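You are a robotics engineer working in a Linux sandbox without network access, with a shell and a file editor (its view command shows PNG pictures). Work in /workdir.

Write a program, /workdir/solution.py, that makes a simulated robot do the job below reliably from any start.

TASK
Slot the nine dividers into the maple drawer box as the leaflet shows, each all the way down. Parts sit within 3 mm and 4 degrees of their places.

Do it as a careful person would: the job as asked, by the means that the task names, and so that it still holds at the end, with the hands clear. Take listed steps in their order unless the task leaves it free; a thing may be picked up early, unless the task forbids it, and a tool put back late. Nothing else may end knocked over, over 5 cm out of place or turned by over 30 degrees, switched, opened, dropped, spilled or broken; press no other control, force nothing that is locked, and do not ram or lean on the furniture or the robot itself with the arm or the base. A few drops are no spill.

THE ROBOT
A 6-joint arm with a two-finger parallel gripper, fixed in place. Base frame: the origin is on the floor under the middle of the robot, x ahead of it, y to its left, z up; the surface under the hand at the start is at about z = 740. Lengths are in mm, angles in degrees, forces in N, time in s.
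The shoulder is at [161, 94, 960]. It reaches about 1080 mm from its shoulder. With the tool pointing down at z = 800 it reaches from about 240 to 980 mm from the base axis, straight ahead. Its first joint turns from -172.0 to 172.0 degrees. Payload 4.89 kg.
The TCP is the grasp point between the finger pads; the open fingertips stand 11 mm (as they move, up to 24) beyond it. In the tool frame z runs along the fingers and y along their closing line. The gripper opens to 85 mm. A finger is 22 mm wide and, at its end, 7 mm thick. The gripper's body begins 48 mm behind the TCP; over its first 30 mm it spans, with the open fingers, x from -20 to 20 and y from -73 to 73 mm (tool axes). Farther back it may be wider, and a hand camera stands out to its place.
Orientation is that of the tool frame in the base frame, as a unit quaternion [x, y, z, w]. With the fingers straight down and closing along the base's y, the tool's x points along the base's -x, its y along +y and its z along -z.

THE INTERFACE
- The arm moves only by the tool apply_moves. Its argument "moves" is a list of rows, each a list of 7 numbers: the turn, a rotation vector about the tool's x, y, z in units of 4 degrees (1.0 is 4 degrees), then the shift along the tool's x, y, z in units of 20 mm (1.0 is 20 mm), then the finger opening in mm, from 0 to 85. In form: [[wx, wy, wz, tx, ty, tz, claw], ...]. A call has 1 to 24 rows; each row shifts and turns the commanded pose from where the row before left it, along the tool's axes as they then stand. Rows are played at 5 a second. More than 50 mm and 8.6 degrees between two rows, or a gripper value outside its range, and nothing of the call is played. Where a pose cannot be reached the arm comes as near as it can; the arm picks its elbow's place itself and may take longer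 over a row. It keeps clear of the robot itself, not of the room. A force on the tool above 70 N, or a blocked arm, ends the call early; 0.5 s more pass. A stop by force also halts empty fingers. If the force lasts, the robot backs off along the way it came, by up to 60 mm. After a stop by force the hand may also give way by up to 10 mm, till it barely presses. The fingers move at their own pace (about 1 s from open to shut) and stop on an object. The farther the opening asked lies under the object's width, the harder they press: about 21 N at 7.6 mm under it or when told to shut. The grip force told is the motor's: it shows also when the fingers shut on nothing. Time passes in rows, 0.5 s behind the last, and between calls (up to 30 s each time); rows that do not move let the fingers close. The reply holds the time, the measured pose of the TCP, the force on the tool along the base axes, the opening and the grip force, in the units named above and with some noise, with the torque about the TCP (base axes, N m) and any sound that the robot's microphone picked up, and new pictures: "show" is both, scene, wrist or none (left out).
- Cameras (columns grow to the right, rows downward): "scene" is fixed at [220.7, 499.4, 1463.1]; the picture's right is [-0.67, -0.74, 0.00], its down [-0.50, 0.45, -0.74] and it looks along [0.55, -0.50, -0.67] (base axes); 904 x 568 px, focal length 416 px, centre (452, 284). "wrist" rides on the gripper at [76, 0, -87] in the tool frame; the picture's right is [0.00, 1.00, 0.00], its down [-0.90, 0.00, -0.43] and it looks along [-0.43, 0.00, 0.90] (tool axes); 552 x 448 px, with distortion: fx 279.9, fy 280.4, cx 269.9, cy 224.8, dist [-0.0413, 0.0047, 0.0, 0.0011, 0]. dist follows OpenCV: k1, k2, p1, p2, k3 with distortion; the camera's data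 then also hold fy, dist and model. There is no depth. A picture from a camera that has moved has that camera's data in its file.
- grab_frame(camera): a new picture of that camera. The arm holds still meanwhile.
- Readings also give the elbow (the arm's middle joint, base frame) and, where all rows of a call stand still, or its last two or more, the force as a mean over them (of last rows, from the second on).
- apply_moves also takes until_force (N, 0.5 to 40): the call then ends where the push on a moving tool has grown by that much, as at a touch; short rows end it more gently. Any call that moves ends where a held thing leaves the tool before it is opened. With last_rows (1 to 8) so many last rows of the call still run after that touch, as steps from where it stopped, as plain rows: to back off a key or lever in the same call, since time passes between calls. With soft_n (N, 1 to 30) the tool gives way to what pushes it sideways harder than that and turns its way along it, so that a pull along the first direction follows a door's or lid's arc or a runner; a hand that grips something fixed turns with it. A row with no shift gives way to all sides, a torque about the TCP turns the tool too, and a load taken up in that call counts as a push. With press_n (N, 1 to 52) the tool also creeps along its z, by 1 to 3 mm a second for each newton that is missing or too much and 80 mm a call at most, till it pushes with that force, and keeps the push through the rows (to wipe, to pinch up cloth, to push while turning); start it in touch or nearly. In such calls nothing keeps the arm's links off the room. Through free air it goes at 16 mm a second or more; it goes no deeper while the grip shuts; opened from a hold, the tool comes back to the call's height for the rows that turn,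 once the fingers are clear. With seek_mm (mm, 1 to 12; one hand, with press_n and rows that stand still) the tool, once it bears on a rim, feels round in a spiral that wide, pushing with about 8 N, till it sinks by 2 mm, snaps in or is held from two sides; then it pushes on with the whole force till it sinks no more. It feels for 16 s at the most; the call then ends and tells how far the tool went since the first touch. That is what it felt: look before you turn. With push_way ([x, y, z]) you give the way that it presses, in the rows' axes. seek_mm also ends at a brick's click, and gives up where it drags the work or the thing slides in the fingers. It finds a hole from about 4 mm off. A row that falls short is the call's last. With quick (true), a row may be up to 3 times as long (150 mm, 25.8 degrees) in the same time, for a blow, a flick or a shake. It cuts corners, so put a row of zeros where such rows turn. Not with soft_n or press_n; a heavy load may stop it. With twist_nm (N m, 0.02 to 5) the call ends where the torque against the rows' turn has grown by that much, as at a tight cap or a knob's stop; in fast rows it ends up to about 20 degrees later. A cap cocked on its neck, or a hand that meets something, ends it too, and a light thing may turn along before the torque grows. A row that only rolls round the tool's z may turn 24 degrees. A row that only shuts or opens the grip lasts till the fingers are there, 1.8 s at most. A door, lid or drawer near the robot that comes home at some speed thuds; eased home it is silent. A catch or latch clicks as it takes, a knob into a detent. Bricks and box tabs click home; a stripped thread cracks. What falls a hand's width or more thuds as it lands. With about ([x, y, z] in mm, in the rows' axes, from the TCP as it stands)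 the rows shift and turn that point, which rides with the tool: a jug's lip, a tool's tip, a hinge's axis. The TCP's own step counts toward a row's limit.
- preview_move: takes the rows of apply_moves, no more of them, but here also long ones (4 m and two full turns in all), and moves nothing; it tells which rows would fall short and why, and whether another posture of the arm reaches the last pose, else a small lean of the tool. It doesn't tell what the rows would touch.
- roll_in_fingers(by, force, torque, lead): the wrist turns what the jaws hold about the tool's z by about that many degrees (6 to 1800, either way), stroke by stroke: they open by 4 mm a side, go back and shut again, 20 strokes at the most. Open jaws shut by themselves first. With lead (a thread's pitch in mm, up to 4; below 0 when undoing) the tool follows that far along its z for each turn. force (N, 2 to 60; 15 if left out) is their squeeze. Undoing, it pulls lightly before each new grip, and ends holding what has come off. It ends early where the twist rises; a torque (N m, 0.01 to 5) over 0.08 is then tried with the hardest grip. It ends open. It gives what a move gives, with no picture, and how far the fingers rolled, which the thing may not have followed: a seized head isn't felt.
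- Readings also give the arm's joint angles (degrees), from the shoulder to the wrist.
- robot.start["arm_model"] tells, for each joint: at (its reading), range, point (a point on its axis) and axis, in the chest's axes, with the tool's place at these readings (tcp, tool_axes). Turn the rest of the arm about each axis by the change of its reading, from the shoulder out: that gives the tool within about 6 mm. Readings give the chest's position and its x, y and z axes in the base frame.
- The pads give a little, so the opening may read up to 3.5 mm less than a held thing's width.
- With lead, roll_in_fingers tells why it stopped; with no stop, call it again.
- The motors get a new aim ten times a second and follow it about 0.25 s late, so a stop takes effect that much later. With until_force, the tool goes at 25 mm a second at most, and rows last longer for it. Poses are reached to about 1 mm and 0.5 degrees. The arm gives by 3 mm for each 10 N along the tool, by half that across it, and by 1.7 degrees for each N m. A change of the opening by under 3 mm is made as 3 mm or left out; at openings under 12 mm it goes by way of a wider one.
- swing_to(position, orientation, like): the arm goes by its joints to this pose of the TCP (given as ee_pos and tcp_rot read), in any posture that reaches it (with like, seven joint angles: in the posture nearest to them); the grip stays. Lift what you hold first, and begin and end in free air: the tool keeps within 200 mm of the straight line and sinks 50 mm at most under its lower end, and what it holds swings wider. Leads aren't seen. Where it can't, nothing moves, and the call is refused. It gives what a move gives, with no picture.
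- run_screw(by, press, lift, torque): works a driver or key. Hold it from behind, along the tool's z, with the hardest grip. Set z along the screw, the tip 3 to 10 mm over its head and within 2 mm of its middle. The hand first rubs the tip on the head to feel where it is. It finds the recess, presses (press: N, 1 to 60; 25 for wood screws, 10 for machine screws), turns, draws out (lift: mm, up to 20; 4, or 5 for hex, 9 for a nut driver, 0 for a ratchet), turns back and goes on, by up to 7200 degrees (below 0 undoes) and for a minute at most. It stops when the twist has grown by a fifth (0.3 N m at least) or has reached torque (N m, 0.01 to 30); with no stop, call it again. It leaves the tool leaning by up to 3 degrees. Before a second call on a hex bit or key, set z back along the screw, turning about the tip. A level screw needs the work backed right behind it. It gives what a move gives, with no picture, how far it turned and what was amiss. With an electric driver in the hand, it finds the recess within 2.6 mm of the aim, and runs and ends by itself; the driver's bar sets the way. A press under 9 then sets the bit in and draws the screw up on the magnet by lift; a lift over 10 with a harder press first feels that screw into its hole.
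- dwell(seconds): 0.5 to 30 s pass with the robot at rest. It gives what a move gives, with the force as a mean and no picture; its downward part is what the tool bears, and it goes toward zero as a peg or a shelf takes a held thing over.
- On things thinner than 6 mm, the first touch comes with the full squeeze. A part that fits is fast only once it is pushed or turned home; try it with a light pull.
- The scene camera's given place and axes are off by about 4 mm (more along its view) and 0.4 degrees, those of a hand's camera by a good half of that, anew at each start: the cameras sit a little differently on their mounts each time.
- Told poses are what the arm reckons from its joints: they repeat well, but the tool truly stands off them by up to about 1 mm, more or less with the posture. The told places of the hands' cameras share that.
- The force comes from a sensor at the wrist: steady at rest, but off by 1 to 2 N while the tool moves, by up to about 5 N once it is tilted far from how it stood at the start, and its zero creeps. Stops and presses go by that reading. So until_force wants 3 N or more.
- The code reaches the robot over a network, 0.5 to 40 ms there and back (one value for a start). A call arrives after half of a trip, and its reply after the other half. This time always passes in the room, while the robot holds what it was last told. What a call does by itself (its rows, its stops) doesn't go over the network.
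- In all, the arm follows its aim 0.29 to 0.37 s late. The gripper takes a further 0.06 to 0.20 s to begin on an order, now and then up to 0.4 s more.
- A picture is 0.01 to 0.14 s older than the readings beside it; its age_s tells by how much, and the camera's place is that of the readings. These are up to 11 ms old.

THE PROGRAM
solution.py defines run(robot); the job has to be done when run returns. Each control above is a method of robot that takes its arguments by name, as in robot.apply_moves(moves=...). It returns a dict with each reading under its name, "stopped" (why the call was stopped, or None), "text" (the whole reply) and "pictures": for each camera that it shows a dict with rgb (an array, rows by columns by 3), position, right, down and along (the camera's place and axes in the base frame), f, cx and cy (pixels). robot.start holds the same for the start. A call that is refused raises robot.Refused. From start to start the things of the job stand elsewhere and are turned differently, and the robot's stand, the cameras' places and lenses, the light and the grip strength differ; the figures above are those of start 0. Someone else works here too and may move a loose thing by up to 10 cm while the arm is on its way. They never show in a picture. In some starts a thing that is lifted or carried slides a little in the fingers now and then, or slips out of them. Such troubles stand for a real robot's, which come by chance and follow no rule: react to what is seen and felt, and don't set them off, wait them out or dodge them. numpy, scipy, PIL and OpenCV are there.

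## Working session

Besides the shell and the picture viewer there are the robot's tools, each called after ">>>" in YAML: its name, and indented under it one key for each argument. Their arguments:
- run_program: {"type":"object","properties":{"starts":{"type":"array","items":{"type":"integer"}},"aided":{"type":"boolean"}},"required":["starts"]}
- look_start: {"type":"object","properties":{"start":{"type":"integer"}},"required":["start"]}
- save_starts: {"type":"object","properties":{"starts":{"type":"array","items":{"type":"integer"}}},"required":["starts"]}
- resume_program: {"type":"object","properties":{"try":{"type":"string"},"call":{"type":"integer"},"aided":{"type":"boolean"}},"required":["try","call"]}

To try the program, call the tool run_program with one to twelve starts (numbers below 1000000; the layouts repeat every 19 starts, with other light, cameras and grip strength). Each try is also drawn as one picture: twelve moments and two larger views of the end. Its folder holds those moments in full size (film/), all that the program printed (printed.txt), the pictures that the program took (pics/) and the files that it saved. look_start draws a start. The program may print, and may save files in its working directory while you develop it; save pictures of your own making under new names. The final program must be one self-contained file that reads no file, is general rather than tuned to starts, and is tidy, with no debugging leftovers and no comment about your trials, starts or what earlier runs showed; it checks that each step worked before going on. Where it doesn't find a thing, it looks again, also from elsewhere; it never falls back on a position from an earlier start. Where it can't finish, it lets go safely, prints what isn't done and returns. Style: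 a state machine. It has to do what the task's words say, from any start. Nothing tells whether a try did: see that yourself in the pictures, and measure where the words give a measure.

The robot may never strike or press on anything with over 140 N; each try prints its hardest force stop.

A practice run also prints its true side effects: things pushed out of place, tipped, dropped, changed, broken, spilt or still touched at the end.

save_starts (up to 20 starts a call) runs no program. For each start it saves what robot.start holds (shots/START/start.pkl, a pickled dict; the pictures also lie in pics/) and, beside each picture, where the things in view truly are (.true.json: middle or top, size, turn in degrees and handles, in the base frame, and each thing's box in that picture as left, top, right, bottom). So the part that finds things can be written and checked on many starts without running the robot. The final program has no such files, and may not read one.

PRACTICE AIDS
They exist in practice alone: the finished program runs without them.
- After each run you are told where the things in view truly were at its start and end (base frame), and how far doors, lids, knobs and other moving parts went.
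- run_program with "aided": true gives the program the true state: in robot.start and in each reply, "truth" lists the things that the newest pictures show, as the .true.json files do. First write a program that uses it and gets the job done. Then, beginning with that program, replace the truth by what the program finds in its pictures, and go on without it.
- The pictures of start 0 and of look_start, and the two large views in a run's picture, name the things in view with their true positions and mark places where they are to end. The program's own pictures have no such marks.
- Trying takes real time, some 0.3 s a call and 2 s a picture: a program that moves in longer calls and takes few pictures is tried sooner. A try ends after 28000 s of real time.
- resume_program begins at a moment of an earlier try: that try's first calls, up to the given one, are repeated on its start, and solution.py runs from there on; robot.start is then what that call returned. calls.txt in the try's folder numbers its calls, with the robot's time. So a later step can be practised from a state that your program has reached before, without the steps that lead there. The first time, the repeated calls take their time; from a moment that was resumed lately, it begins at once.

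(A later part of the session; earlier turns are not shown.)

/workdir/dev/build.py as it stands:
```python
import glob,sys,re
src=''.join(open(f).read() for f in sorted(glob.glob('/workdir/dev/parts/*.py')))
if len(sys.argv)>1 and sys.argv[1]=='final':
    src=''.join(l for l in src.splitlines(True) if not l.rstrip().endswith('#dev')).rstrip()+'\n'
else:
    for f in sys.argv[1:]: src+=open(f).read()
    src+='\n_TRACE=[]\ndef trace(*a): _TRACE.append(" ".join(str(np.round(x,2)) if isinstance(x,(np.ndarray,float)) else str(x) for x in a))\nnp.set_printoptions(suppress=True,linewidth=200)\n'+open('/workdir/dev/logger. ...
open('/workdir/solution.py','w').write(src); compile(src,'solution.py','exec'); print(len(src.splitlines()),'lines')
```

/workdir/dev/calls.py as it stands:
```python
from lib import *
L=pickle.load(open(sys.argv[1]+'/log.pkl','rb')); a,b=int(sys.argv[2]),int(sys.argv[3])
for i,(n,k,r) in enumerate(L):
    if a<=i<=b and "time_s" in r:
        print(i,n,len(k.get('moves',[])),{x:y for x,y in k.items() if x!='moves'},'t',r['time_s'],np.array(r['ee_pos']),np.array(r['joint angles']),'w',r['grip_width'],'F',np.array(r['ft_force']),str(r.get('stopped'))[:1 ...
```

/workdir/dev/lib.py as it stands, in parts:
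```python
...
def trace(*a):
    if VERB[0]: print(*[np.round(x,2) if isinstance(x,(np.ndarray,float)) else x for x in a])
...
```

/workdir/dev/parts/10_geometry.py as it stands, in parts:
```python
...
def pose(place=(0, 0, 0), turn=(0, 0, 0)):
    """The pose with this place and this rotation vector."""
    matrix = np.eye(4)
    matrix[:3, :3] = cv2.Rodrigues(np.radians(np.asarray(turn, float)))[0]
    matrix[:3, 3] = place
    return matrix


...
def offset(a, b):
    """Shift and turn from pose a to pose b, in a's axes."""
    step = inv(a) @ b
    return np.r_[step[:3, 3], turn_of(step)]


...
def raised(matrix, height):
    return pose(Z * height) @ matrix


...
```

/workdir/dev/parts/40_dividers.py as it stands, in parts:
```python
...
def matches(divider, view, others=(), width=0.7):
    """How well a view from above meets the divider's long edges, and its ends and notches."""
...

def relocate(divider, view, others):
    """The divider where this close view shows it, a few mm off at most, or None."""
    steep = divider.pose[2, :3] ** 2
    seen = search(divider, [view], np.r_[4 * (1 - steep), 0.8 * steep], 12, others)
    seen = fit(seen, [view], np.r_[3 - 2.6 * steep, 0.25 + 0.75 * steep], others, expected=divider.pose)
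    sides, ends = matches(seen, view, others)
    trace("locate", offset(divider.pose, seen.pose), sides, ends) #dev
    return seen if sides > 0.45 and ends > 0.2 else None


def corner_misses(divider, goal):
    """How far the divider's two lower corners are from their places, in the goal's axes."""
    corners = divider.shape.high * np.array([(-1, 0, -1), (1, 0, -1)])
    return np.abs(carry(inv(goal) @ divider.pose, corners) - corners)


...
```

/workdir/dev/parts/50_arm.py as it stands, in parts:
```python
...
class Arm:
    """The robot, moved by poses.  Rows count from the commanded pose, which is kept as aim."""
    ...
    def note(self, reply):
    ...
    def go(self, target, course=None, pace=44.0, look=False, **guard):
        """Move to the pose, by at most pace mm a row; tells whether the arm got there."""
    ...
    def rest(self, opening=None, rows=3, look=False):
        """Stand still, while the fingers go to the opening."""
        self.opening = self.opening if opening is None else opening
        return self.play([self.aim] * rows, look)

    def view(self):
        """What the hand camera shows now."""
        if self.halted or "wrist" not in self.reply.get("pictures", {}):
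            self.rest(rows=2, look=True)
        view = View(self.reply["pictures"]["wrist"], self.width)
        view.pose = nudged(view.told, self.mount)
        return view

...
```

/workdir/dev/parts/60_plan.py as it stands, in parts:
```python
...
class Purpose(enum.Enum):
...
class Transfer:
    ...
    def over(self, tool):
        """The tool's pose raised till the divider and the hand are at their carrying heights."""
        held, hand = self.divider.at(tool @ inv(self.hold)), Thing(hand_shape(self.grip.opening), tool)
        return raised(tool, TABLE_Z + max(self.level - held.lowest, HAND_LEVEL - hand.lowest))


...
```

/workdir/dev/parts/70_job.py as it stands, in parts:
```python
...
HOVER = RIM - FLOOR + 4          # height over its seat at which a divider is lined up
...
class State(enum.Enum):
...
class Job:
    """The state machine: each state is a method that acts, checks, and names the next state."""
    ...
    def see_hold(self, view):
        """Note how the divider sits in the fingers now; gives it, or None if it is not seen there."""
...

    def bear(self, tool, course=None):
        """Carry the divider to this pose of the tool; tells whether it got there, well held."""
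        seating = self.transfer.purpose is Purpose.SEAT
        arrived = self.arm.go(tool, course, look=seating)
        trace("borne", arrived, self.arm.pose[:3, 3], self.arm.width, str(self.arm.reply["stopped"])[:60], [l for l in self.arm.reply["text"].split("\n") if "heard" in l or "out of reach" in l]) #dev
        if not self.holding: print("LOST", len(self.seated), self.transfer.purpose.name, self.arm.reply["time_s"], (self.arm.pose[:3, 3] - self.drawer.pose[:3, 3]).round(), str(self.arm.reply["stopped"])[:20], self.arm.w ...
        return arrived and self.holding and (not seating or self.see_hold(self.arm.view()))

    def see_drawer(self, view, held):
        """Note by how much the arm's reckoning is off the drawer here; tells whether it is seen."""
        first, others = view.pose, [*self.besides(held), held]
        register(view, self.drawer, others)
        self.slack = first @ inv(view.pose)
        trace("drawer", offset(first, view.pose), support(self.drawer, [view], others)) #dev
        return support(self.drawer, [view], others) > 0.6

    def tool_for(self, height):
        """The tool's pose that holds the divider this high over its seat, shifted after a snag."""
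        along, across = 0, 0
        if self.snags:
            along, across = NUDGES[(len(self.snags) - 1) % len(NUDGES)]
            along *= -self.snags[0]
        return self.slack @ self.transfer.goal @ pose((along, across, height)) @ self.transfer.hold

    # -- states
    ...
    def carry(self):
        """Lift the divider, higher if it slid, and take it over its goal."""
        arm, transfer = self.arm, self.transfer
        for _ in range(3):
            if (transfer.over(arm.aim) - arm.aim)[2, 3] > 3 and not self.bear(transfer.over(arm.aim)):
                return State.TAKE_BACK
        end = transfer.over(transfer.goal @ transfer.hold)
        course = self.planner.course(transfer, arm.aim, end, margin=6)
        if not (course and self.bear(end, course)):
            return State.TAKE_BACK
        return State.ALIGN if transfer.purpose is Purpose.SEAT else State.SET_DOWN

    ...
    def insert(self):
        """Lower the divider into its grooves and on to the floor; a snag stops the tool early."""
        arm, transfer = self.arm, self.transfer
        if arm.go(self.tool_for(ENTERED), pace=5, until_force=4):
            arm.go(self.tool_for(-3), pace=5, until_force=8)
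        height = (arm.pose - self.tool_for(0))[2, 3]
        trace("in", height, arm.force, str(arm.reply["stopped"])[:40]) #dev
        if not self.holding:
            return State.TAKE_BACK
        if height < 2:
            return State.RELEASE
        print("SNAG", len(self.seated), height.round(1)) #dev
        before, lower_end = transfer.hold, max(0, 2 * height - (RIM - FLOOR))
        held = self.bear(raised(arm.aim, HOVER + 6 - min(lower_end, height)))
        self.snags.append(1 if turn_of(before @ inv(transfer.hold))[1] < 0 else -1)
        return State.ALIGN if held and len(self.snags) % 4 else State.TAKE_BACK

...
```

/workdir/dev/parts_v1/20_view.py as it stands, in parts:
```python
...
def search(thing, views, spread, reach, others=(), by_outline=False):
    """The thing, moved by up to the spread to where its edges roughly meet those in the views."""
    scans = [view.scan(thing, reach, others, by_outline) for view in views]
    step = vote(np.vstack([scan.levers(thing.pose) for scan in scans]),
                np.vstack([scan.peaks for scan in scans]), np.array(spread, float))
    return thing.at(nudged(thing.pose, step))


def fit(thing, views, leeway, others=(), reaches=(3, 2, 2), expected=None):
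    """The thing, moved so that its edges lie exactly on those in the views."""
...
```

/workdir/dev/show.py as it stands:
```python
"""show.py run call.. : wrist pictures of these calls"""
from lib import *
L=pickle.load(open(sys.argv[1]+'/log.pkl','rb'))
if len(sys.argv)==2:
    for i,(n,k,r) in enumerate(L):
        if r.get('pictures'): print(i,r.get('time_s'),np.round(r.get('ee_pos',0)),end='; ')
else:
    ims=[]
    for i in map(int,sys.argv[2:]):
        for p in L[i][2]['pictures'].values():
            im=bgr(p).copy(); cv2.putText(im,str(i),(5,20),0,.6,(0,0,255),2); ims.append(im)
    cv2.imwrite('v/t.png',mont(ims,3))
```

>>> run_program:
  starts: [101,102,103,104,105,106,107,108,109,110,111,112]

```text
start 101: the program ran to its end; ended at 550 s after 198 calls; force stops 0; side effects: none; picture: runs/015_start101/film.png
truly, at the start (base frame, mm): long divider middle [612.0, 110.0, 773.0], turned -90.0 degrees; long divider middle [576.0, 110.0, 773.0], turned 90.0 degrees; full cross divider middle [750.0, 400.0, 773.0], turned 0.0 degrees; medium cross divider middle [750.0, 450.0, 773.0], turned 0.0 degrees; medium cross divider middle [750.0, 500.0, 773.0], turned 0.0 degrees; short cross divider middle [680.0, -245.0, 773.0], turned 0.0 degrees; short cross divider middle [680.0, -300.0, 773.0], turned 0.0 degrees; short cross divider middle [830.0, -245.0, 773.0], turned 0.0 degrees; short cross divider middle [830.0, -300.0, 773.0], turned 0.0 degrees; maple drawer box middle [785.0, 82.0, 789.0], turned -90.0 degrees
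truly, at the end (base frame, mm): long divider middle [744.0, 110.0, 780.0], turned -90.0 degrees; long divider middle [827.0, 110.0, 780.0], turned -90.0 degrees; full cross divider middle [785.0, 255.0, 780.0], turned 0.0 degrees; medium cross divider middle [820.0, -35.0, 780.0], turned 180.0 degrees; medium cross divider middle [751.0, 170.0, 780.0], turned 0.0 degrees; short cross divider middle [862.0, 40.0, 780.0], turned -180.0 degrees; short cross divider middle [862.0, 122.0, 780.0], turned 180.0 degrees; short cross divider middle [709.0, -2.0, 780.0], turned 0.0 degrees; short cross divider middle [709.0, 79.0, 780.0], turned 0.0 degrees; maple drawer box middle [785.0, 82.0, 789.0], turned -90.0 degrees; leaflet middle [1108.0, 81.0, 873.0], turned -86.0 degrees
LOST 2 SEAT 151.3 [-110.  290.  140.] stopped in row 5: th 0.0
LOST 2 SEAT 224.7 [-121.  290.  141.] stopped in row 5: th 0.0
SNAG 2 32.5
All nine dividers are seated.
cpu 79

start 102: the program ran to its end; ended at 380 s after 146 calls; force stops 0; side effects: none; picture: runs/015_start102/film.png
truly, at the start (base frame, mm): long divider middle [612.0, 110.0, 773.0], turned -90.0 degrees; long divider middle [576.0, 110.0, 773.0], turned 90.0 degrees; full cross divider middle [750.0, 400.0, 773.0], turned 0.0 degrees; medium cross divider middle [750.0, 450.0, 773.0], turned 0.0 degrees; medium cross divider middle [750.0, 500.0, 773.0], turned 0.0 degrees; short cross divider middle [680.0, -245.0, 773.0], turned 0.0 degrees; short cross divider middle [680.0, -300.0, 773.0], turned 0.0 degrees; short cross divider middle [830.0, -245.0, 773.0], turned 0.0 degrees; short cross divider middle [830.0, -300.0, 773.0], turned 0.0 degrees
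truly, at the end (base frame, mm): long divider middle [744.0, 110.0, 780.0], turned -90.0 degrees; long divider middle [828.0, 110.0, 780.0], turned -90.0 degrees; full cross divider middle [786.0, 255.0, 780.0], turned 0.0 degrees; medium cross divider middle [820.0, -35.0, 780.0], turned -180.0 degrees; medium cross divider middle [751.0, 170.0, 780.0], turned 0.0 degrees; short cross divider middle [862.0, 40.0, 780.0], turned 180.0 degrees; short cross divider middle [862.0, 122.0, 780.0], turned -180.0 degrees; short cross divider middle [709.0, -2.0, 780.0], turned 0.0 degrees; short cross divider middle [709.0, 81.0, 780.0], turned 0.0 degrees; maple drawer box middle [785.0, 82.0, 789.0], turned -90.0 degrees; leaflet middle [1086.0, 193.0, 873.0], turned -95.0 degrees
All nine dividers are seated.
cpu 42

start 103: the program ran to its end; ended at 496 s after 179 calls; force stops 0; side effects: none; picture: runs/015_start103/film.png
truly, at the start (base frame, mm): long divider middle [712.0, 110.0, 773.0], turned -90.0 degrees; long divider middle [676.0, 110.0, 773.0], turned 90.0 degrees; full cross divider middle [850.0, 400.0, 773.0], turned 0.0 degrees; medium cross divider middle [850.0, 450.0, 773.0], turned 0.0 degrees; medium cross divider middle [850.0, 500.0, 773.0], turned 0.0 degrees; short cross divider middle [780.0, -245.0, 773.0], turned 0.0 degrees; short cross divider middle [780.0, -300.0, 773.0], turned 0.0 degrees; short cross divider middle [930.0, -245.0, 773.0], turned 0.0 degrees; short cross divider middle [930.0, -300.0, 773.0], turned 0.0 degrees
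truly, at the end (base frame, mm): long divider middle [844.0, 110.0, 780.0], turned -90.0 degrees; long divider middle [927.0, 110.0, 780.0], turned -90.0 degrees; full cross divider middle [885.0, 256.0, 780.0], turned 0.0 degrees; medium cross divider middle [920.0, -35.0, 780.0], turned 180.0 degrees; medium cross divider middle [851.0, 171.0, 780.0], turned 0.0 degrees; short cross divider middle [962.0, 40.0, 780.0], turned 180.0 degrees; short cross divider middle [962.0, 122.0, 780.0], turned -180.0 degrees; short cross divider middle [810.0, -2.0, 780.0], turned 0.0 degrees; short cross divider middle [809.0, 80.0, 780.0], turned 0.0 degrees; maple drawer box middle [885.0, 82.0, 789.0], turned -90.0 degrees; leaflet middle [1179.0, 29.0, 873.0], turned -82.0 degrees
TAKE BACK 8
All nine dividers are seated.
cpu 50

start 104: the program ran to its end; ended at 385 s after 147 calls; force stops 0; side effects: none; picture: runs/015_start104/film.png
truly, at the start (base frame, mm): long divider middle [612.0, 160.0, 773.0], turned -90.0 degrees; long divider middle [552.0, 142.0, 768.0], turned 90.0 degrees; full cross divider middle [750.0, 450.0, 773.0], turned 0.0 degrees; medium cross divider middle [750.0, 500.0, 773.0], turned 0.0 degrees; medium cross divider middle [750.0, 550.0, 773.0], turned 0.0 degrees; short cross divider middle [680.0, -195.0, 773.0], turned 0.0 degrees; short cross divider middle [680.0, -250.0, 773.0], turned 0.0 degrees; short cross divider middle [830.0, -195.0, 773.0], turned 0.0 degrees; short cross divider middle [830.0, -250.0, 773.0], turned 0.0 degrees
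truly, at the end (base frame, mm): long divider middle [743.0, 160.0, 780.0], turned -90.0 degrees; long divider middle [827.0, 160.0, 780.0], turned -90.0 degrees; full cross divider middle [785.0, 305.0, 780.0], turned 0.0 degrees; medium cross divider middle [820.0, 15.0, 780.0], turned 180.0 degrees; medium cross divider middle [751.0, 220.0, 780.0], turned 0.0 degrees; short cross divider middle [862.0, 89.0, 780.0], turned 180.0 degrees; short cross divider middle [862.0, 172.0, 780.0], turned 180.0 degrees; short cross divider middle [709.0, 47.0, 780.0], turned 0.0 degrees; short cross divider middle [709.0, 129.0, 780.0], turned 0.0 degrees; maple drawer box middle [785.0, 132.0, 789.0], turned -90.0 degrees; leaflet middle [1107.0, 41.0, 873.0], turned -103.0 degrees
All nine dividers are seated.
cpu 35

start 105: the program ran to its end; ended at 376 s after 145 calls; force stops 0; side effects: none; picture: runs/015_start105/film.png
truly, at the start (base frame, mm): long divider middle [512.0, 110.0, 773.0], turned -90.0 degrees; long divider middle [476.0, 110.0, 773.0], turned 90.0 degrees; full cross divider middle [650.0, 400.0, 773.0], turned 0.0 degrees; medium cross divider middle [650.0, 450.0, 773.0], turned 0.0 degrees; medium cross divider middle [650.0, 500.0, 773.0], turned 0.0 degrees; short cross divider middle [580.0, -245.0, 773.0], turned 0.0 degrees; short cross divider middle [580.0, -300.0, 773.0], turned 0.0 degrees; short cross divider middle [730.0, -245.0, 773.0], turned 0.0 degrees; short cross divider middle [730.0, -300.0, 773.0], turned 0.0 degrees
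truly, at the end (base frame, mm): long divider middle [644.0, 110.0, 780.0], turned -90.0 degrees; long divider middle [728.0, 110.0, 780.0], turned -90.0 degrees; full cross divider middle [686.0, 255.0, 780.0], turned 0.0 degrees; medium cross divider middle [720.0, -35.0, 780.0], turned 180.0 degrees; medium cross divider middle [651.0, 170.0, 780.0], turned 0.0 degrees; short cross divider middle [762.0, 40.0, 780.0], turned 180.0 degrees; short cross divider middle [762.0, 122.0, 780.0], turned -180.0 degrees; short cross divider middle [610.0, -2.0, 780.0], turned 0.0 degrees; short cross divider middle [609.0, 80.0, 780.0], turned 0.0 degrees; maple drawer box middle [685.0, 82.0, 789.0], turned -90.0 degrees; leaflet middle [973.0, 178.0, 873.0], turned -85.0 degrees
All nine dividers are seated.
cpu 39

start 106: the program ran to its end; ended at 385 s after 150 calls; force stops 0; side effects: none; picture: runs/015_start106/film.png
truly, at the start (base frame, mm): long divider middle [512.0, 110.0, 773.0], turned -90.0 degrees; long divider middle [476.0, 110.0, 773.0], turned 90.0 degrees; full cross divider middle [650.0, 400.0, 773.0], turned 0.0 degrees; medium cross divider middle [650.0, 450.0, 773.0], turned 0.0 degrees; medium cross divider middle [650.0, 500.0, 773.0], turned 0.0 degrees; short cross divider middle [580.0, -245.0, 773.0], turned 0.0 degrees; short cross divider middle [580.0, -300.0, 773.0], turned 0.0 degrees; short cross divider middle [730.0, -245.0, 773.0], turned 0.0 degrees; short cross divider middle [730.0, -300.0, 773.0], turned 0.0 degrees; maple drawer box middle [685.0, 82.0, 789.0], turned -90.0 degrees
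truly, at the end (base frame, mm): long divider middle [643.0, 110.0, 780.0], turned -90.0 degrees; long divider middle [727.0, 110.0, 780.0], turned -90.0 degrees; full cross divider middle [685.0, 255.0, 780.0], turned 0.0 degrees; medium cross divider middle [720.0, -35.0, 780.0], turned 180.0 degrees; medium cross divider middle [651.0, 171.0, 780.0], turned 0.0 degrees; short cross divider middle [762.0, 40.0, 780.0], turned 180.0 degrees; short cross divider middle [762.0, 123.0, 780.0], turned 180.0 degrees; short cross divider middle [609.0, -2.0, 780.0], turned 0.0 degrees; short cross divider middle [609.0, 80.0, 780.0], turned 0.0 degrees; maple drawer box middle [685.0, 82.0, 789.0], turned -90.0 degrees; leaflet middle [1045.0, 190.0, 873.0], turned -93.0 degrees
SNAG 2 33.2
All nine dividers are seated.
cpu 43

start 107: the program ran to its end; ended at 375 s after 145 calls; force stops 0; side effects: none; picture: runs/015_start107/film.png
truly, at the start (base frame, mm): long divider middle [562.0, 160.0, 773.0], turned -90.0 degrees; long divider middle [526.0, 160.0, 773.0], turned 90.0 degrees; full cross divider middle [700.0, 450.0, 773.0], turned 0.0 degrees; medium cross divider middle [700.0, 500.0, 773.0], turned 0.0 degrees; medium cross divider middle [700.0, 550.0, 773.0], turned 0.0 degrees; short cross divider middle [630.0, -195.0, 773.0], turned 0.0 degrees; short cross divider middle [630.0, -250.0, 773.0], turned 0.0 degrees; short cross divider middle [780.0, -195.0, 773.0], turned 0.0 degrees; short cross divider middle [780.0, -250.0, 773.0], turned 0.0 degrees
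truly, at the end (base frame, mm): long divider middle [694.0, 160.0, 780.0], turned -90.0 degrees; long divider middle [778.0, 160.0, 780.0], turned -90.0 degrees; full cross divider middle [736.0, 305.0, 780.0], turned 0.0 degrees; medium cross divider middle [770.0, 15.0, 780.0], turned 180.0 degrees; medium cross divider middle [701.0, 220.0, 780.0], turned 0.0 degrees; short cross divider middle [812.0, 90.0, 780.0], turned 180.0 degrees; short cross divider middle [812.0, 172.0, 780.0], turned 180.0 degrees; short cross divider middle [659.0, 48.0, 780.0], turned 0.0 degrees; short cross divider middle [660.0, 129.0, 780.0], turned 0.0 degrees; maple drawer box middle [735.0, 132.0, 789.0], turned -90.0 degrees
All nine dividers are seated.
cpu 39

start 108: the program ran to its end; ended at 379 s after 145 calls; force stops 0; side effects: none; picture: runs/015_start108/film.png
truly, at the start (base frame, mm): long divider middle [512.0, 110.0, 773.0], turned -90.0 degrees; long divider middle [476.0, 110.0, 773.0], turned 90.0 degrees; full cross divider middle [650.0, 400.0, 773.0], turned 0.0 degrees; medium cross divider middle [650.0, 450.0, 773.0], turned 0.0 degrees; medium cross divider middle [650.0, 500.0, 773.0], turned 0.0 degrees; short cross divider middle [580.0, -245.0, 773.0], turned 0.0 degrees; short cross divider middle [580.0, -300.0, 773.0], turned 0.0 degrees; short cross divider middle [730.0, -245.0, 773.0], turned 0.0 degrees; short cross divider middle [730.0, -300.0, 773.0], turned 0.0 degrees
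truly, at the end (base frame, mm): long divider middle [644.0, 110.0, 780.0], turned -90.0 degrees; long divider middle [728.0, 110.0, 780.0], turned -90.0 degrees; full cross divider middle [686.0, 254.0, 780.0], turned 0.0 degrees; medium cross divider middle [720.0, -35.0, 780.0], turned 180.0 degrees; medium cross divider middle [651.0, 170.0, 780.0], turned 0.0 degrees; short cross divider middle [762.0, 39.0, 780.0], turned -180.0 degrees; short cross divider middle [762.0, 122.0, 780.0], turned 180.0 degrees; short cross divider middle [608.0, -2.0, 780.0], turned 0.0 degrees; short cross divider middle [609.0, 80.0, 780.0], turned 0.0 degrees; maple drawer box middle [685.0, 82.0, 789.0], turned -90.0 degrees; leaflet middle [1043.0, 78.0, 873.0], turned -93.0 degrees
All nine dividers are seated.
cpu 36

start 109: the program ran to its end; ended at 615 s after 230 calls; force stops 0; side effects: none; picture: runs/015_start109/film.png
truly, at the start (base frame, mm): long divider middle [562.0, 60.0, 773.0], turned -90.0 degrees; long divider middle [526.0, 60.0, 773.0], turned 90.0 degrees; full cross divider middle [700.0, 350.0, 773.0], turned 0.0 degrees; medium cross divider middle [700.0, 400.0, 773.0], turned 0.0 degrees; medium cross divider middle [700.0, 450.0, 773.0], turned 0.0 degrees; short cross divider middle [630.0, -295.0, 773.0], turned 0.0 degrees; short cross divider middle [630.0, -350.0, 773.0], turned 0.0 degrees; short cross divider middle [780.0, -295.0, 773.0], turned 0.0 degrees; short cross divider middle [780.0, -350.0, 773.0], turned 0.0 degrees; maple drawer box middle [735.0, 32.0, 789.0], turned -90.0 degrees
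truly, at the end (base frame, mm): long divider middle [693.0, 60.0, 780.0], turned -90.0 degrees; long divider middle [777.0, 60.0, 780.0], turned -90.0 degrees; full cross divider middle [735.0, 205.0, 780.0], turned 0.0 degrees; medium cross divider middle [769.0, -85.0, 780.0], turned -180.0 degrees; medium cross divider middle [700.0, 120.0, 780.0], turned 0.0 degrees; short cross divider middle [812.0, -10.0, 780.0], turned -180.0 degrees; short cross divider middle [812.0, 72.0, 780.0], turned 180.0 degrees; short cross divider middle [659.0, -52.0, 780.0], turned 0.0 degrees; short cross divider middle [658.0, 30.0, 780.0], turned 0.0 degrees; maple drawer box middle [735.0, 32.0, 789.0], turned -90.0 degrees; leaflet middle [1058.0, 168.0, 873.0], turned -98.0 degrees
TAKE BACK 3
LOST 4 SEAT 277.8 [ 10. 340. 141.] stopped in row 5: th 0.0
SNAG 4 28.3
LOST 8 SEAT 502.0 [-101. -355.  165.] stopped in row 6: th 0.0
All nine dividers are seated.
cpu 65

start 110: the program ran to its end; ended at 381 s after 145 calls; force stops 0; side effects: none; picture: runs/015_start110/film.png
truly, at the start (base frame, mm): long divider middle [612.0, 60.0, 773.0], turned -90.0 degrees; long divider middle [576.0, 60.0, 773.0], turned 90.0 degrees; full cross divider middle [750.0, 350.0, 773.0], turned 0.0 degrees; medium cross divider middle [750.0, 400.0, 773.0], turned 0.0 degrees; medium cross divider middle [750.0, 450.0, 773.0], turned 0.0 degrees; short cross divider middle [680.0, -295.0, 773.0], turned 0.0 degrees; short cross divider middle [680.0, -350.0, 773.0], turned 0.0 degrees; short cross divider middle [830.0, -295.0, 773.0], turned 0.0 degrees; short cross divider middle [830.0, -350.0, 773.0], turned 0.0 degrees; maple drawer box middle [785.0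, 32.0, 789.0], turned -90.0 degrees
truly, at the end (base frame, mm): long divider middle [743.0, 60.0, 780.0], turned -90.0 degrees; long divider middle [827.0, 60.0, 780.0], turned -90.0 degrees; full cross divider middle [786.0, 205.0, 780.0], turned 0.0 degrees; medium cross divider middle [819.0, -85.0, 780.0], turned 180.0 degrees; medium cross divider middle [751.0, 120.0, 780.0], turned 0.0 degrees; short cross divider middle [862.0, -9.0, 780.0], turned -180.0 degrees; short cross divider middle [862.0, 72.0, 780.0], turned 180.0 degrees; short cross divider middle [709.0, -53.0, 780.0], turned 0.0 degrees; short cross divider middle [709.0, 30.0, 780.0], turned 0.0 degrees; maple drawer box middle [785.0, 32.0, 789.0], turned -90.0 degrees; leaflet middle [1116.0, 75.0, 873.0], turned -86.0 degrees
All nine dividers are seated.
cpu 42

start 111: the program ran to its end; ended at 377 s after 145 calls; force stops 0; side effects: none; picture: runs/015_start111/film.png
truly, at the start (base frame, mm): long divider middle [512.0, 110.0, 773.0], turned -90.0 degrees; long divider middle [476.0, 110.0, 773.0], turned 90.0 degrees; full cross divider middle [650.0, 400.0, 773.0], turned 0.0 degrees; medium cross divider middle [650.0, 450.0, 773.0], turned 0.0 degrees; medium cross divider middle [650.0, 500.0, 773.0], turned 0.0 degrees; short cross divider middle [580.0, -245.0, 773.0], turned 0.0 degrees; short cross divider middle [580.0, -300.0, 773.0], turned 0.0 degrees; short cross divider middle [730.0, -245.0, 773.0], turned 0.0 degrees; short cross divider middle [730.0, -300.0, 773.0], turned 0.0 degrees
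truly, at the end (base frame, mm): long divider middle [643.0, 110.0, 780.0], turned -90.0 degrees; long divider middle [727.0, 110.0, 780.0], turned -90.0 degrees; full cross divider middle [685.0, 255.0, 780.0], turned 0.0 degrees; medium cross divider middle [719.0, -35.0, 780.0], turned -180.0 degrees; medium cross divider middle [651.0, 170.0, 780.0], turned 0.0 degrees; short cross divider middle [762.0, 39.0, 780.0], turned -180.0 degrees; short cross divider middle [762.0, 121.0, 780.0], turned 180.0 degrees; short cross divider middle [609.0, -2.0, 780.0], turned 0.0 degrees; short cross divider middle [609.0, 79.0, 780.0], turned 0.0 degrees; maple drawer box middle [685.0, 82.0, 789.0], turned -90.0 degrees
All nine dividers are seated.
cpu 41

start 112: the program ran to its end; ended at 390 s after 146 calls; force stops 0; side effects: none; picture: runs/015_start112/film.png
truly, at the start (base frame, mm): long divider middle [712.0, 60.0, 773.0], turned -90.0 degrees; long divider middle [676.0, 60.0, 773.0], turned 90.0 degrees; full cross divider middle [850.0, 350.0, 773.0], turned 0.0 degrees; medium cross divider middle [850.0, 400.0, 773.0], turned 0.0 degrees; medium cross divider middle [850.0, 450.0, 773.0], turned 0.0 degrees; short cross divider middle [780.0, -295.0, 773.0], turned 0.0 degrees; short cross divider middle [780.0, -350.0, 773.0], turned 0.0 degrees; short cross divider middle [930.0, -295.0, 773.0], turned 0.0 degrees; short cross divider middle [930.0, -350.0, 773.0], turned 0.0 degrees
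truly, at the end (base frame, mm): long divider middle [843.0, 60.0, 780.0], turned -90.0 degrees; long divider middle [927.0, 60.0, 780.0], turned -90.0 degrees; full cross divider middle [885.0, 205.0, 780.0], turned 0.0 degrees; medium cross divider middle [920.0, -85.0, 780.0], turned 180.0 degrees; medium cross divider middle [851.0, 120.0, 780.0], turned 0.0 degrees; short cross divider middle [961.0, -11.0, 780.0], turned 180.0 degrees; short cross divider middle [961.0, 72.0, 780.0], turned -180.0 degrees; short cross divider middle [809.0, -53.0, 780.0], turned 0.0 degrees; short cross divider middle [808.0, 30.0, 780.0], turned 0.0 degrees; maple drawer box middle [885.0, 32.0, 789.0], turned -90.0 degrees
All nine dividers are seated.
cpu 38
```

```bash
cd /workdir && for s in 103 109; do echo "--- $s"; grep -n -B12 -A6 "== TAKE_BACK" runs/015_start$s/trace.txt | cut -c1-170 | head -24; done; for s in 101 106; do echo "--- $s"; grep -n -B12 -A12 -E "^in [0-9][0-9]" runs/015_start$s/trace.txt | cut -c1-170; done
```

```text
--- 103
204-grasp 6.0 [0.12 0.   0.85]
205-== CARRY 8 345.5
206-borne True [ 766.8 -245.   903.1] 6.0 None []
207-held [ 1.07 -0.01  0.32 -0.17 -0.25 -0.13] 1.39 6.0 
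208-borne True [973.4  39.7 902.7] 6.0 None []
209-held [ 0.08  0.01  0.01  0.03 -0.07 -0.01] 1.37 6.0 
210-== ALIGN 8 356.6
211-held [-0.    0.02 -0.05  0.01 -0.03 -0.02] 1.37 6.0 
212-drawer [ 0.06 -0.41 -0.12 -0.01 -0.   -0.01] 0.97
213-misses [ 0.85  0.12 42.36  0.85  0.43 42.7 ]
214-held [ 3.18 -0.01  4.13 -0.01  7.7   0.03] 1.07 6.0 
215-drawer [-0.09 -0.24 -0.01  0.01  0.01 -0.01] 0.97
216:== TAKE_BACK 8 359.2
217-== SET_DOWN 8 371.2
218-down -0.3 [ 0.8 -0.7  1.4] stopped in row 4: the force on the tool 
219-== RELEASE 8 377.1
220-== LOOK_ROUND 8 382.0
221-drawer [884.19 109.9  739.8    0.     0.    -0.05] [ 1.83  0.66 -1.36  0.38  0.3   0.02] 14
222-== SURVEY 8 431.7
--- 109
81-== RELEASE 2 150.2
82-released [-0.    0.14  0.26 -0.02  0.01 -0.03] [0.8 0. ]
83-== PLAN 3 154.7
84-plan SEAT medium from [-35.04 390.95  32.66   2.21   0.05  -0.05] hold [-45.   0.  18.   0. 180.   0.] to [-34.5  60.   40.    0.    0.   -0. ] 94.0 0.0
85-== LOCATE 3 154.7
86-locate [-4.86  0.37  0.    0.19  0.    0.06] 0.82 0.2
87-== GRASP 3 157.7
88-at pick [ 0.04 -0.31 -0.31 -0.12  0.06  0.01] [-0.34  0.06 -0.03] None
89-grasp 6.1 [-1.35 -4.53  0.67]
90-== CARRY 3 163.7
91-borne True [649.7 451.5 880. ] 6.1 None []
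92-held [ 0.89  0.82  0.34 -0.02  0.03 -0.04] 0.52 6.1 
93:== TAKE_BACK 3 165.4
94-== SET_DOWN 3 168.3
95-down -0.1 [-0.8 -0.6  0.9] stopped in row 4: the force on the tool 
96-== RELEASE 3 173.1
97-== LOOK_ROUND 3 177.9
98-drawer [734.2   60.61 739.62   0.     0.    -0.02] [ 0.1   2.81 -4.65 -0.22 -0.13  0.08] 14
99-== SURVEY 3 223.9
--
132-in -1.19 [-0.29  0.29  4.13] None
133-== RELEASE 3 256.3
134-released [ 0.    0.18  0.21 -0.02 -0.   -0.1 ] [0.67 0.  ]
135-== PLAN 4 261.2
--- 101
120-borne True [660.1 400.2 880.7] 6.1 None []
121-held [-0.04 -0.36 -1.35  0.08 -0.5   0.03] 1.13 6.1 
122-borne True [710.  254.8 879.9] 6.1 None []
123-held [ 0.11 -0.05 -0.01  0.05  0.01  0.02] 1.16 6.1 
124-== ALIGN 2 297.4
125-held [ 0.02 -0.03  0.04  0.02  0.01  0.01] 1.16 6.1 
126-drawer [-0.12 -0.01  0.03 -0.   -0.    0.02] 0.98
127-misses [ 0.16  0.79 17.28  0.16  0.42 17.51]
128-held [ 0.02  0.01 -0.08  0.03  0.03 -0.  ] 1.27 6.1 
129-drawer [-0.32 -0.32 -0.08  0.01 -0.01  0.01] 0.95
130-misses [0.21 1.11 0.51 0.21 0.72 0.38]
131-== INSERT 2 301.3
132:in 32.47 [-3.2  0.   0.8] stopped in row 6: the force on the tool 
133-borne True [711.3 255.5 896.2] 6.1 None []
134-held [ 0.7  -0.03  8.32  0.06  6.33  0.03] 1.05 6.1 
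135-== ALIGN 2 306.5
136-held [ 0.01 -0.03  0.06  0.01  0.01  0.02] 1.08 6.1 
137-drawer [-0.21 -0.29  0.01  0.01 -0.    0.02] 0.98
138-misses [ 4.14  0.13 56.84  5.77  0.5  28.32]
139-held [ 0.2   0.03  1.14 -0.07  0.3  -0.05] 1.24 6.1 
140-drawer [-0.37 -0.2  -0.33  0.   -0.01  0.02] 0.87
141-misses [0.62 0.36 2.27 0.62 0.02 0.96]
142-== INSERT 2 310.8
143-in 0.47 [-0.53  0.64  7.05] stopped in row 13: the force on the tool
144-== RELEASE 2 315.7
--- 106
68-borne True [574.9 400.5 879.7] 6.0 None []
69-held [ 0.32 -0.78 -1.33  0.27 -0.44  0.04] 1.22 6.0 
70-borne True [610.8 254.2 879.9] 6.0 None []
71-held [ 0.05 -0.01 -0.03  0.06  0.05  0.01] 1.31 6.0 
72-== ALIGN 2 145.2
73-held [0.   0.   0.05 0.03 0.02 0.  ] 1.32 6.0 
74-drawer [-0.45 -0.3  -0.21  0.01 -0.    0.01] 1.0
75-misses [ 0.29  0.3  17.8   0.29  0.32 17.98]
76-held [-0.03 -0.01 -0.04  0.03  0.    0.  ] 1.31 6.0 
77-drawer [-0.47 -0.22 -0.29  0.   -0.01  0.02] 0.99
78-misses [0.63 0.61 0.36 0.63 0.47 0.16]
79-== INSERT 2 149.1
80:in 33.18 [-3.2  0.1  0.8] stopped in row 6: the force on the tool 
81-borne True [610.9 254.6 894.9] 6.0 None []
82-held [ 0.89 -0.1   9.23  0.04  6.18  0.04] 1.39 6.0 
83-== ALIGN 2 154.0
84-held [ 0.   -0.06  0.03  0.01  0.    0.03] 1.41 6.0 
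85-drawer [-0.24 -0.23  0.    0.    0.01 -0.  ] 0.99
86-misses [ 3.23  0.94 56.6   4.8   0.36 28.59]
87-held [ 0.01 -0.02 -0.12 -0.    0.07  0.  ] 1.4 6.0 
88-drawer [-0.54 -0.29 -0.2   0.   -0.01  0.02] 0.92
89-misses [0.84 0.58 0.28 0.84 0.12 0.15]
90-== INSERT 2 158.2
91-in 0.37 [-1.63 -0.01  6.73] stopped in row 13: the force on the tool
92-== RELEASE 2 163.0
```

```bash
cd /workdir && python3 dev/calls.py runs/015_start109 44 60 | cut -c1-150; cat dev/mont.py
```

```text
44 apply_moves 4 {'show': 'wrist'} t 126.0 [776.2  50.8 880.1] [ -6.9  37.    0.   79.8 116.7  89.5 -97. ] w 16.0 F [-0.4 -0.2  0. ] None []
45 apply_moves 19 {'show': 'wrist'} t 130.9 [621.6 350.3 880.7] [ 20.1  30.1   0.   91.6 121.9  89.4  20.1] w 16.0 F [-0.4 -0.3  0.1] None []
46 apply_moves 4 {} t 132.4 [621.9 350.3 833.3] [ 20.   33.8   0.   93.7 127.6  89.4  20.1] w 16.0 F [-0.2  0.1  0.1] None []
47 apply_moves 3 {'until_force': 6} t 135.1 [621.4 350.9 790.7] [ 20.1  37.5   0.   95.  132.7  89.4  20.2] w 16.0 F [-0.4 -0.2  0.3] None []
48 apply_moves 4 {} t 137.0 [621.5 350.5 790.6] [ 20.1  37.5   0.   95.  132.6  89.6  20.2] w 6.1 F [-0.6 -2.4  0.5] None []
49 apply_moves 5 {'show': 'wrist'} t 138.6 [621.4 350.9 880.5] [ 20.1  30.1   0.   91.4 121.6  89.4  20.2] w 6.1 F [-0.6  0.  -0.5] None []
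50 apply_moves 7 {'show': 'wrist'} t 141.1 [656.7 204.3 882.2] [  6.5  26.4   0.   97.  123.4  89.7   6.5] w 6.1 F [-0.2  0.7 -0.4] None []
51 apply_moves 4 {'show': 'wrist'} t 143.5 [656.6 204.4 863.4] [  6.5  27.9   0.   98.1 125.9  89.7   6.5] w 6.1 F [ 0.1 -0.1 -0.3] None []
52 apply_moves 3 {} t 145.3 [656.6 204.4 863.4] [  6.5  27.9   0.   98.1 125.9  89.7   6.5] w 6.1 F [ 0.  -0.2 -0.4] None []
53 apply_moves 5 {'until_force': 4} t 146.9 [656.4 204.9 849.4] [  6.6  29.    0.   98.7 127.7  89.7   6.6] w 6.1 F [-0.2 -0.8 -0.2] None []
54 apply_moves 13 {'until_force': 8} t 150.2 [656.6 205.  797.7] [  6.6  33.7   0.  100.6 134.3  89.7   6.6] w 6.1 F [-1.4 -0.1  3.2] None []
55 apply_moves 3 {} t 151.6 [656.5 205.1 796.6] [  6.6  33.8   0.  100.6 134.4  89.7   6.6] w 16.0 F [-0.3 -0.2  0.2] None []
56 apply_moves 5 {} t 153.2 [656.6 205.  838.3] [  6.6  30.    0.   99.2 129.2  89.7   6.6] w 16.0 F [ 0.2 -0.2 -0.2] None []
57 apply_moves 4 {'show': 'wrist'} t 154.7 [656.4 205.  879.4] [  6.6  26.6   0.   97.2 123.8  89.7   6.6] w 16.0 F [-0.5 -0.2  0. ] None []
58 apply_moves 10 {'show': 'wrist'} t 157.7 [654.9 450.1 879.5] [ 26.2  40.    0.   75.  115.9  88.2  26.2] w 16.0 F [-0.1 -0.7  0. ] None []
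59 apply_moves 4 {} t 159.2 [649.7 449.  831.2] [ 26.1  42.5   0.   78.5 122.   87.7  26.1] w 16.0 F [-0.3 -0.1  0.1] None []
60 apply_moves 3 {'until_force': 6} t 161.9 [649.4 451.  790.1] [ 26.3  45.7   0.   79.6 126.3  87.7  26.3] w 16.0 F [-0.2  0.2 -0.1] None []
import sys; sys.path.insert(0,'dev')
from u import *
def mont(ims,cols=3):
    h=max(i.shape[0] for i in ims); w=max(i.shape[1] for i in ims)
    rows=(len(ims)+cols-1)//cols
    M=np.zeros((rows*h,cols*w,3),np.uint8)
    for k,i in enumerate(ims): M[k//cols*h:k//cols*h+i.shape[0],k%cols*w:k%cols*w+i.shape[1]]=i
    return M
if __name__=='__main__':
    L=pickle.load(open(sys.argv[1]+'/log.pkl','rb')); ims=[]
    for t in sys.argv[3:]:
        for l in L:
            if l['tag']==t:
                im=list(l['pictures'].values())[0]['rgb'][:,:,::-1].copy(); cv2.putText(im,t,(5,20),0,.6,(0,0,255),2); ims.append(im)
    cv2.imwrite(sys.argv[2],mont(ims))
```

```bash
cd /workdir && python3 dev/show.py runs/015_start109 58 62
```

```text
(no output)
```

View /workdir/v/t.png

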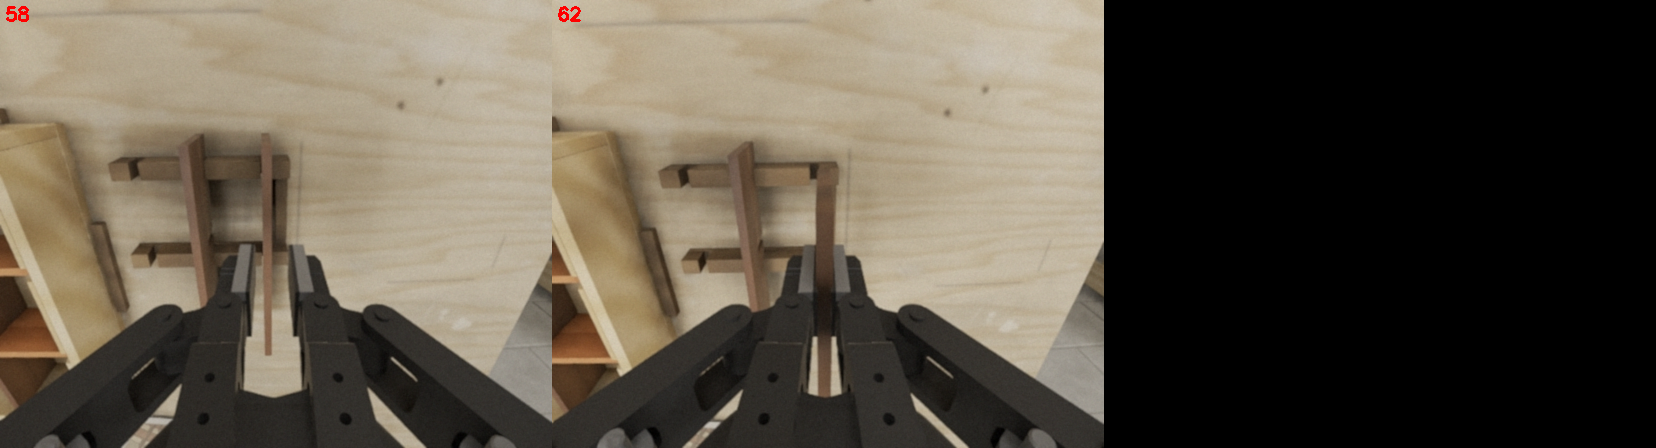

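```bash
cd /workdir && python3 - <<'E'
p='dev/parts/40_dividers.py'; s=open(p).read()
old=s[s.index("def relocate("):s.index("def corner_misses(")]
new='''def relocate(divider, view, others):
    """The divider where this close view shows it, a few mm off at most, or None."""
    steep = divider.pose[2, :3] ** 2
    leeway = np.r_[3 - 2.6 * steep, 0.25 + 0.75 * steep]
    starts = divider, search(divider, [view], np.r_[4 * (1 - steep), 0.8 * steep], 12, others)
    still, moved = (fit(start, [view], leeway, others, expected=divider.pose) for start in starts)
    gain = sum(matches(moved, view, others)) - sum(matches(still, view, others))
    seen = moved if gain > 0.1 else still
    sides, ends = matches(seen, view, others)
    trace("locate", offset(divider.pose, seen.pose), sides, ends, gain) #dev
    return seen if sides > 0.45 and ends > 0.2 else None


'''
s=s.replace(old,new); open(p,'w').write(s)
p='dev/parts/70_job.py'; s=open(p).read()
old=s[s.index("    def bear("):s.index("    def see_drawer(")]
new='''    def bear(self, tool, course=None):
        """Carry the divider to this pose of the tool; tells whether it got there, still held."""
        arrived = self.arm.go(tool, course, look=self.transfer.purpose is Purpose.SEAT)
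        trace("borne", arrived, self.arm.pose[:3, 3], self.arm.width, str(self.arm.reply["stopped"])[:60], [l for l in self.arm.reply["text"].split("\\n") if "heard" in l or "out of reach" in l]) #dev
        if not (self.holding and arrived): print("LOST", len(self.seated), self.transfer.purpose.name, self.arm.reply["time_s"], (self.arm.pose[:3, 3] - self.drawer.pose[:3, 3]).round(), str(self.arm.reply["stopped"])[:30], self.arm.width) #dev
        return arrived and self.holding

    def lift(self):
        """Raise the divider to its carrying height: higher if it slid, or to see it better."""
        arm, transfer = self.arm, self.transfer
        tool = transfer.over(arm.aim)
        for _ in range(4):
            if not self.bear(tool):
                break
            if transfer.purpose is Purpose.SEAT and not self.see_hold(arm.view()):
                tool = raised(arm.aim, 20)
            elif (transfer.over(arm.aim) - arm.aim)[2, 3] > 3:
                tool = transfer.over(arm.aim)
            else:
                return True
        return False

'''
s=s.replace(old,new)
s=s.replace('''        """Lift the divider, higher if it slid, and take it over its goal."""
        arm, transfer = self.arm, self.transfer
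        for _ in range(3):
            if (transfer.over(arm.aim) - arm.aim)[2, 3] > 3 and not self.bear(transfer.over(arm.aim)):
                return State.TAKE_BACK
''','''        """Lift the divider and take it over its goal."""
        arm, transfer = self.arm, self.transfer
        if not self.lift():
            return State.TAKE_BACK
''')
s=s.replace('''        held = self.bear(raised(arm.aim, HOVER + 6 - min(lower_end, height)))
''','''        held = (self.bear(raised(arm.aim, HOVER + 6 - min(lower_end, height)))
                and self.see_hold(arm.view()))
''')
open(p,'w').write(s)
E
cat > dev/x_drop.py <<'E'


# ---- development only: dividers are let fall on purpose
DROP_P, DROP_MAX, DROP_PHASES = 0.45, 4, dict(lift=0.2, carry=0.65, align=0.15)
_drop = dict(rng=None, plan={}, at=None, n=0)
_play, _advance, _bear = Arm.play, Job.advance, Job.bear
def _play2(self, way, look=False, **guard):
    share, _drop['at'] = _drop['at'], None
    if share is None: return _play(self, way, look, **guard)
    k = min(int((len(way) - 1) * share) + 1, len(way) - 1)
    if k > 20: _play(self, way[:k - 10]); way, k = way[k - 10:], 10
    poses = [self.aim, *way[:k + 2]]
    rows = [[*s[3:] / 4, *s[:3] / 20, 0 if i < k else self.width + 8] for i, s in enumerate(offset(a, b) for a, b in zip(poses, poses[1:]))]
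    self.note(self.robot.apply_moves(moves=np.array(rows).tolist())); self.aim = self.pose
    self.rest(self.width + 3); self.rest(0); self.halted = True
    return False
def _advance2(self, state):
    if _drop['rng'] is None:
        rng = _drop['rng'] = np.random.default_rng(int(self.robot.start['pictures']['scene']['rgb'].sum()) % 100000)
        steps = [s for s in range(9) if rng.random() < DROP_P] or [int(rng.integers(9))]
        for s in rng.permutation(steps)[:DROP_MAX]:
            _drop['plan'][int(s)] = str(rng.choice(list(DROP_PHASES), p=list(DROP_PHASES.values()))), rng.uniform(0.1, 1)
        print('drops', {s: (p, round(f, 2)) for s, (p, f) in sorted(_drop['plan'].items())})
    _drop['state'], _drop['n'] = state, 0
    entry = _drop['plan'].get(len(self.seated))
    if entry and entry[0] == 'align' and state is State.ALIGN:
        _drop['at'] = entry[1]; del _drop['plan'][len(self.seated)]; print('LET FALL at align', len(self.seated))
    return _advance(self, state)
def _bear2(self, tool, course=None):
    entry = _drop['plan'].get(len(self.seated))
    if entry and _drop['state'] is State.CARRY and self.transfer.purpose is Purpose.SEAT and entry[0] == ('carry' if course else 'lift'):
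        _drop['at'] = entry[1]; del _drop['plan'][len(self.seated)]
    return _bear(self, tool, course)
Arm.play, Job.advance, Job.bear = _play2, _advance2, _bear2
E
python3 dev/build.py dev/x_drop.py
```

```text
1692 lines
```

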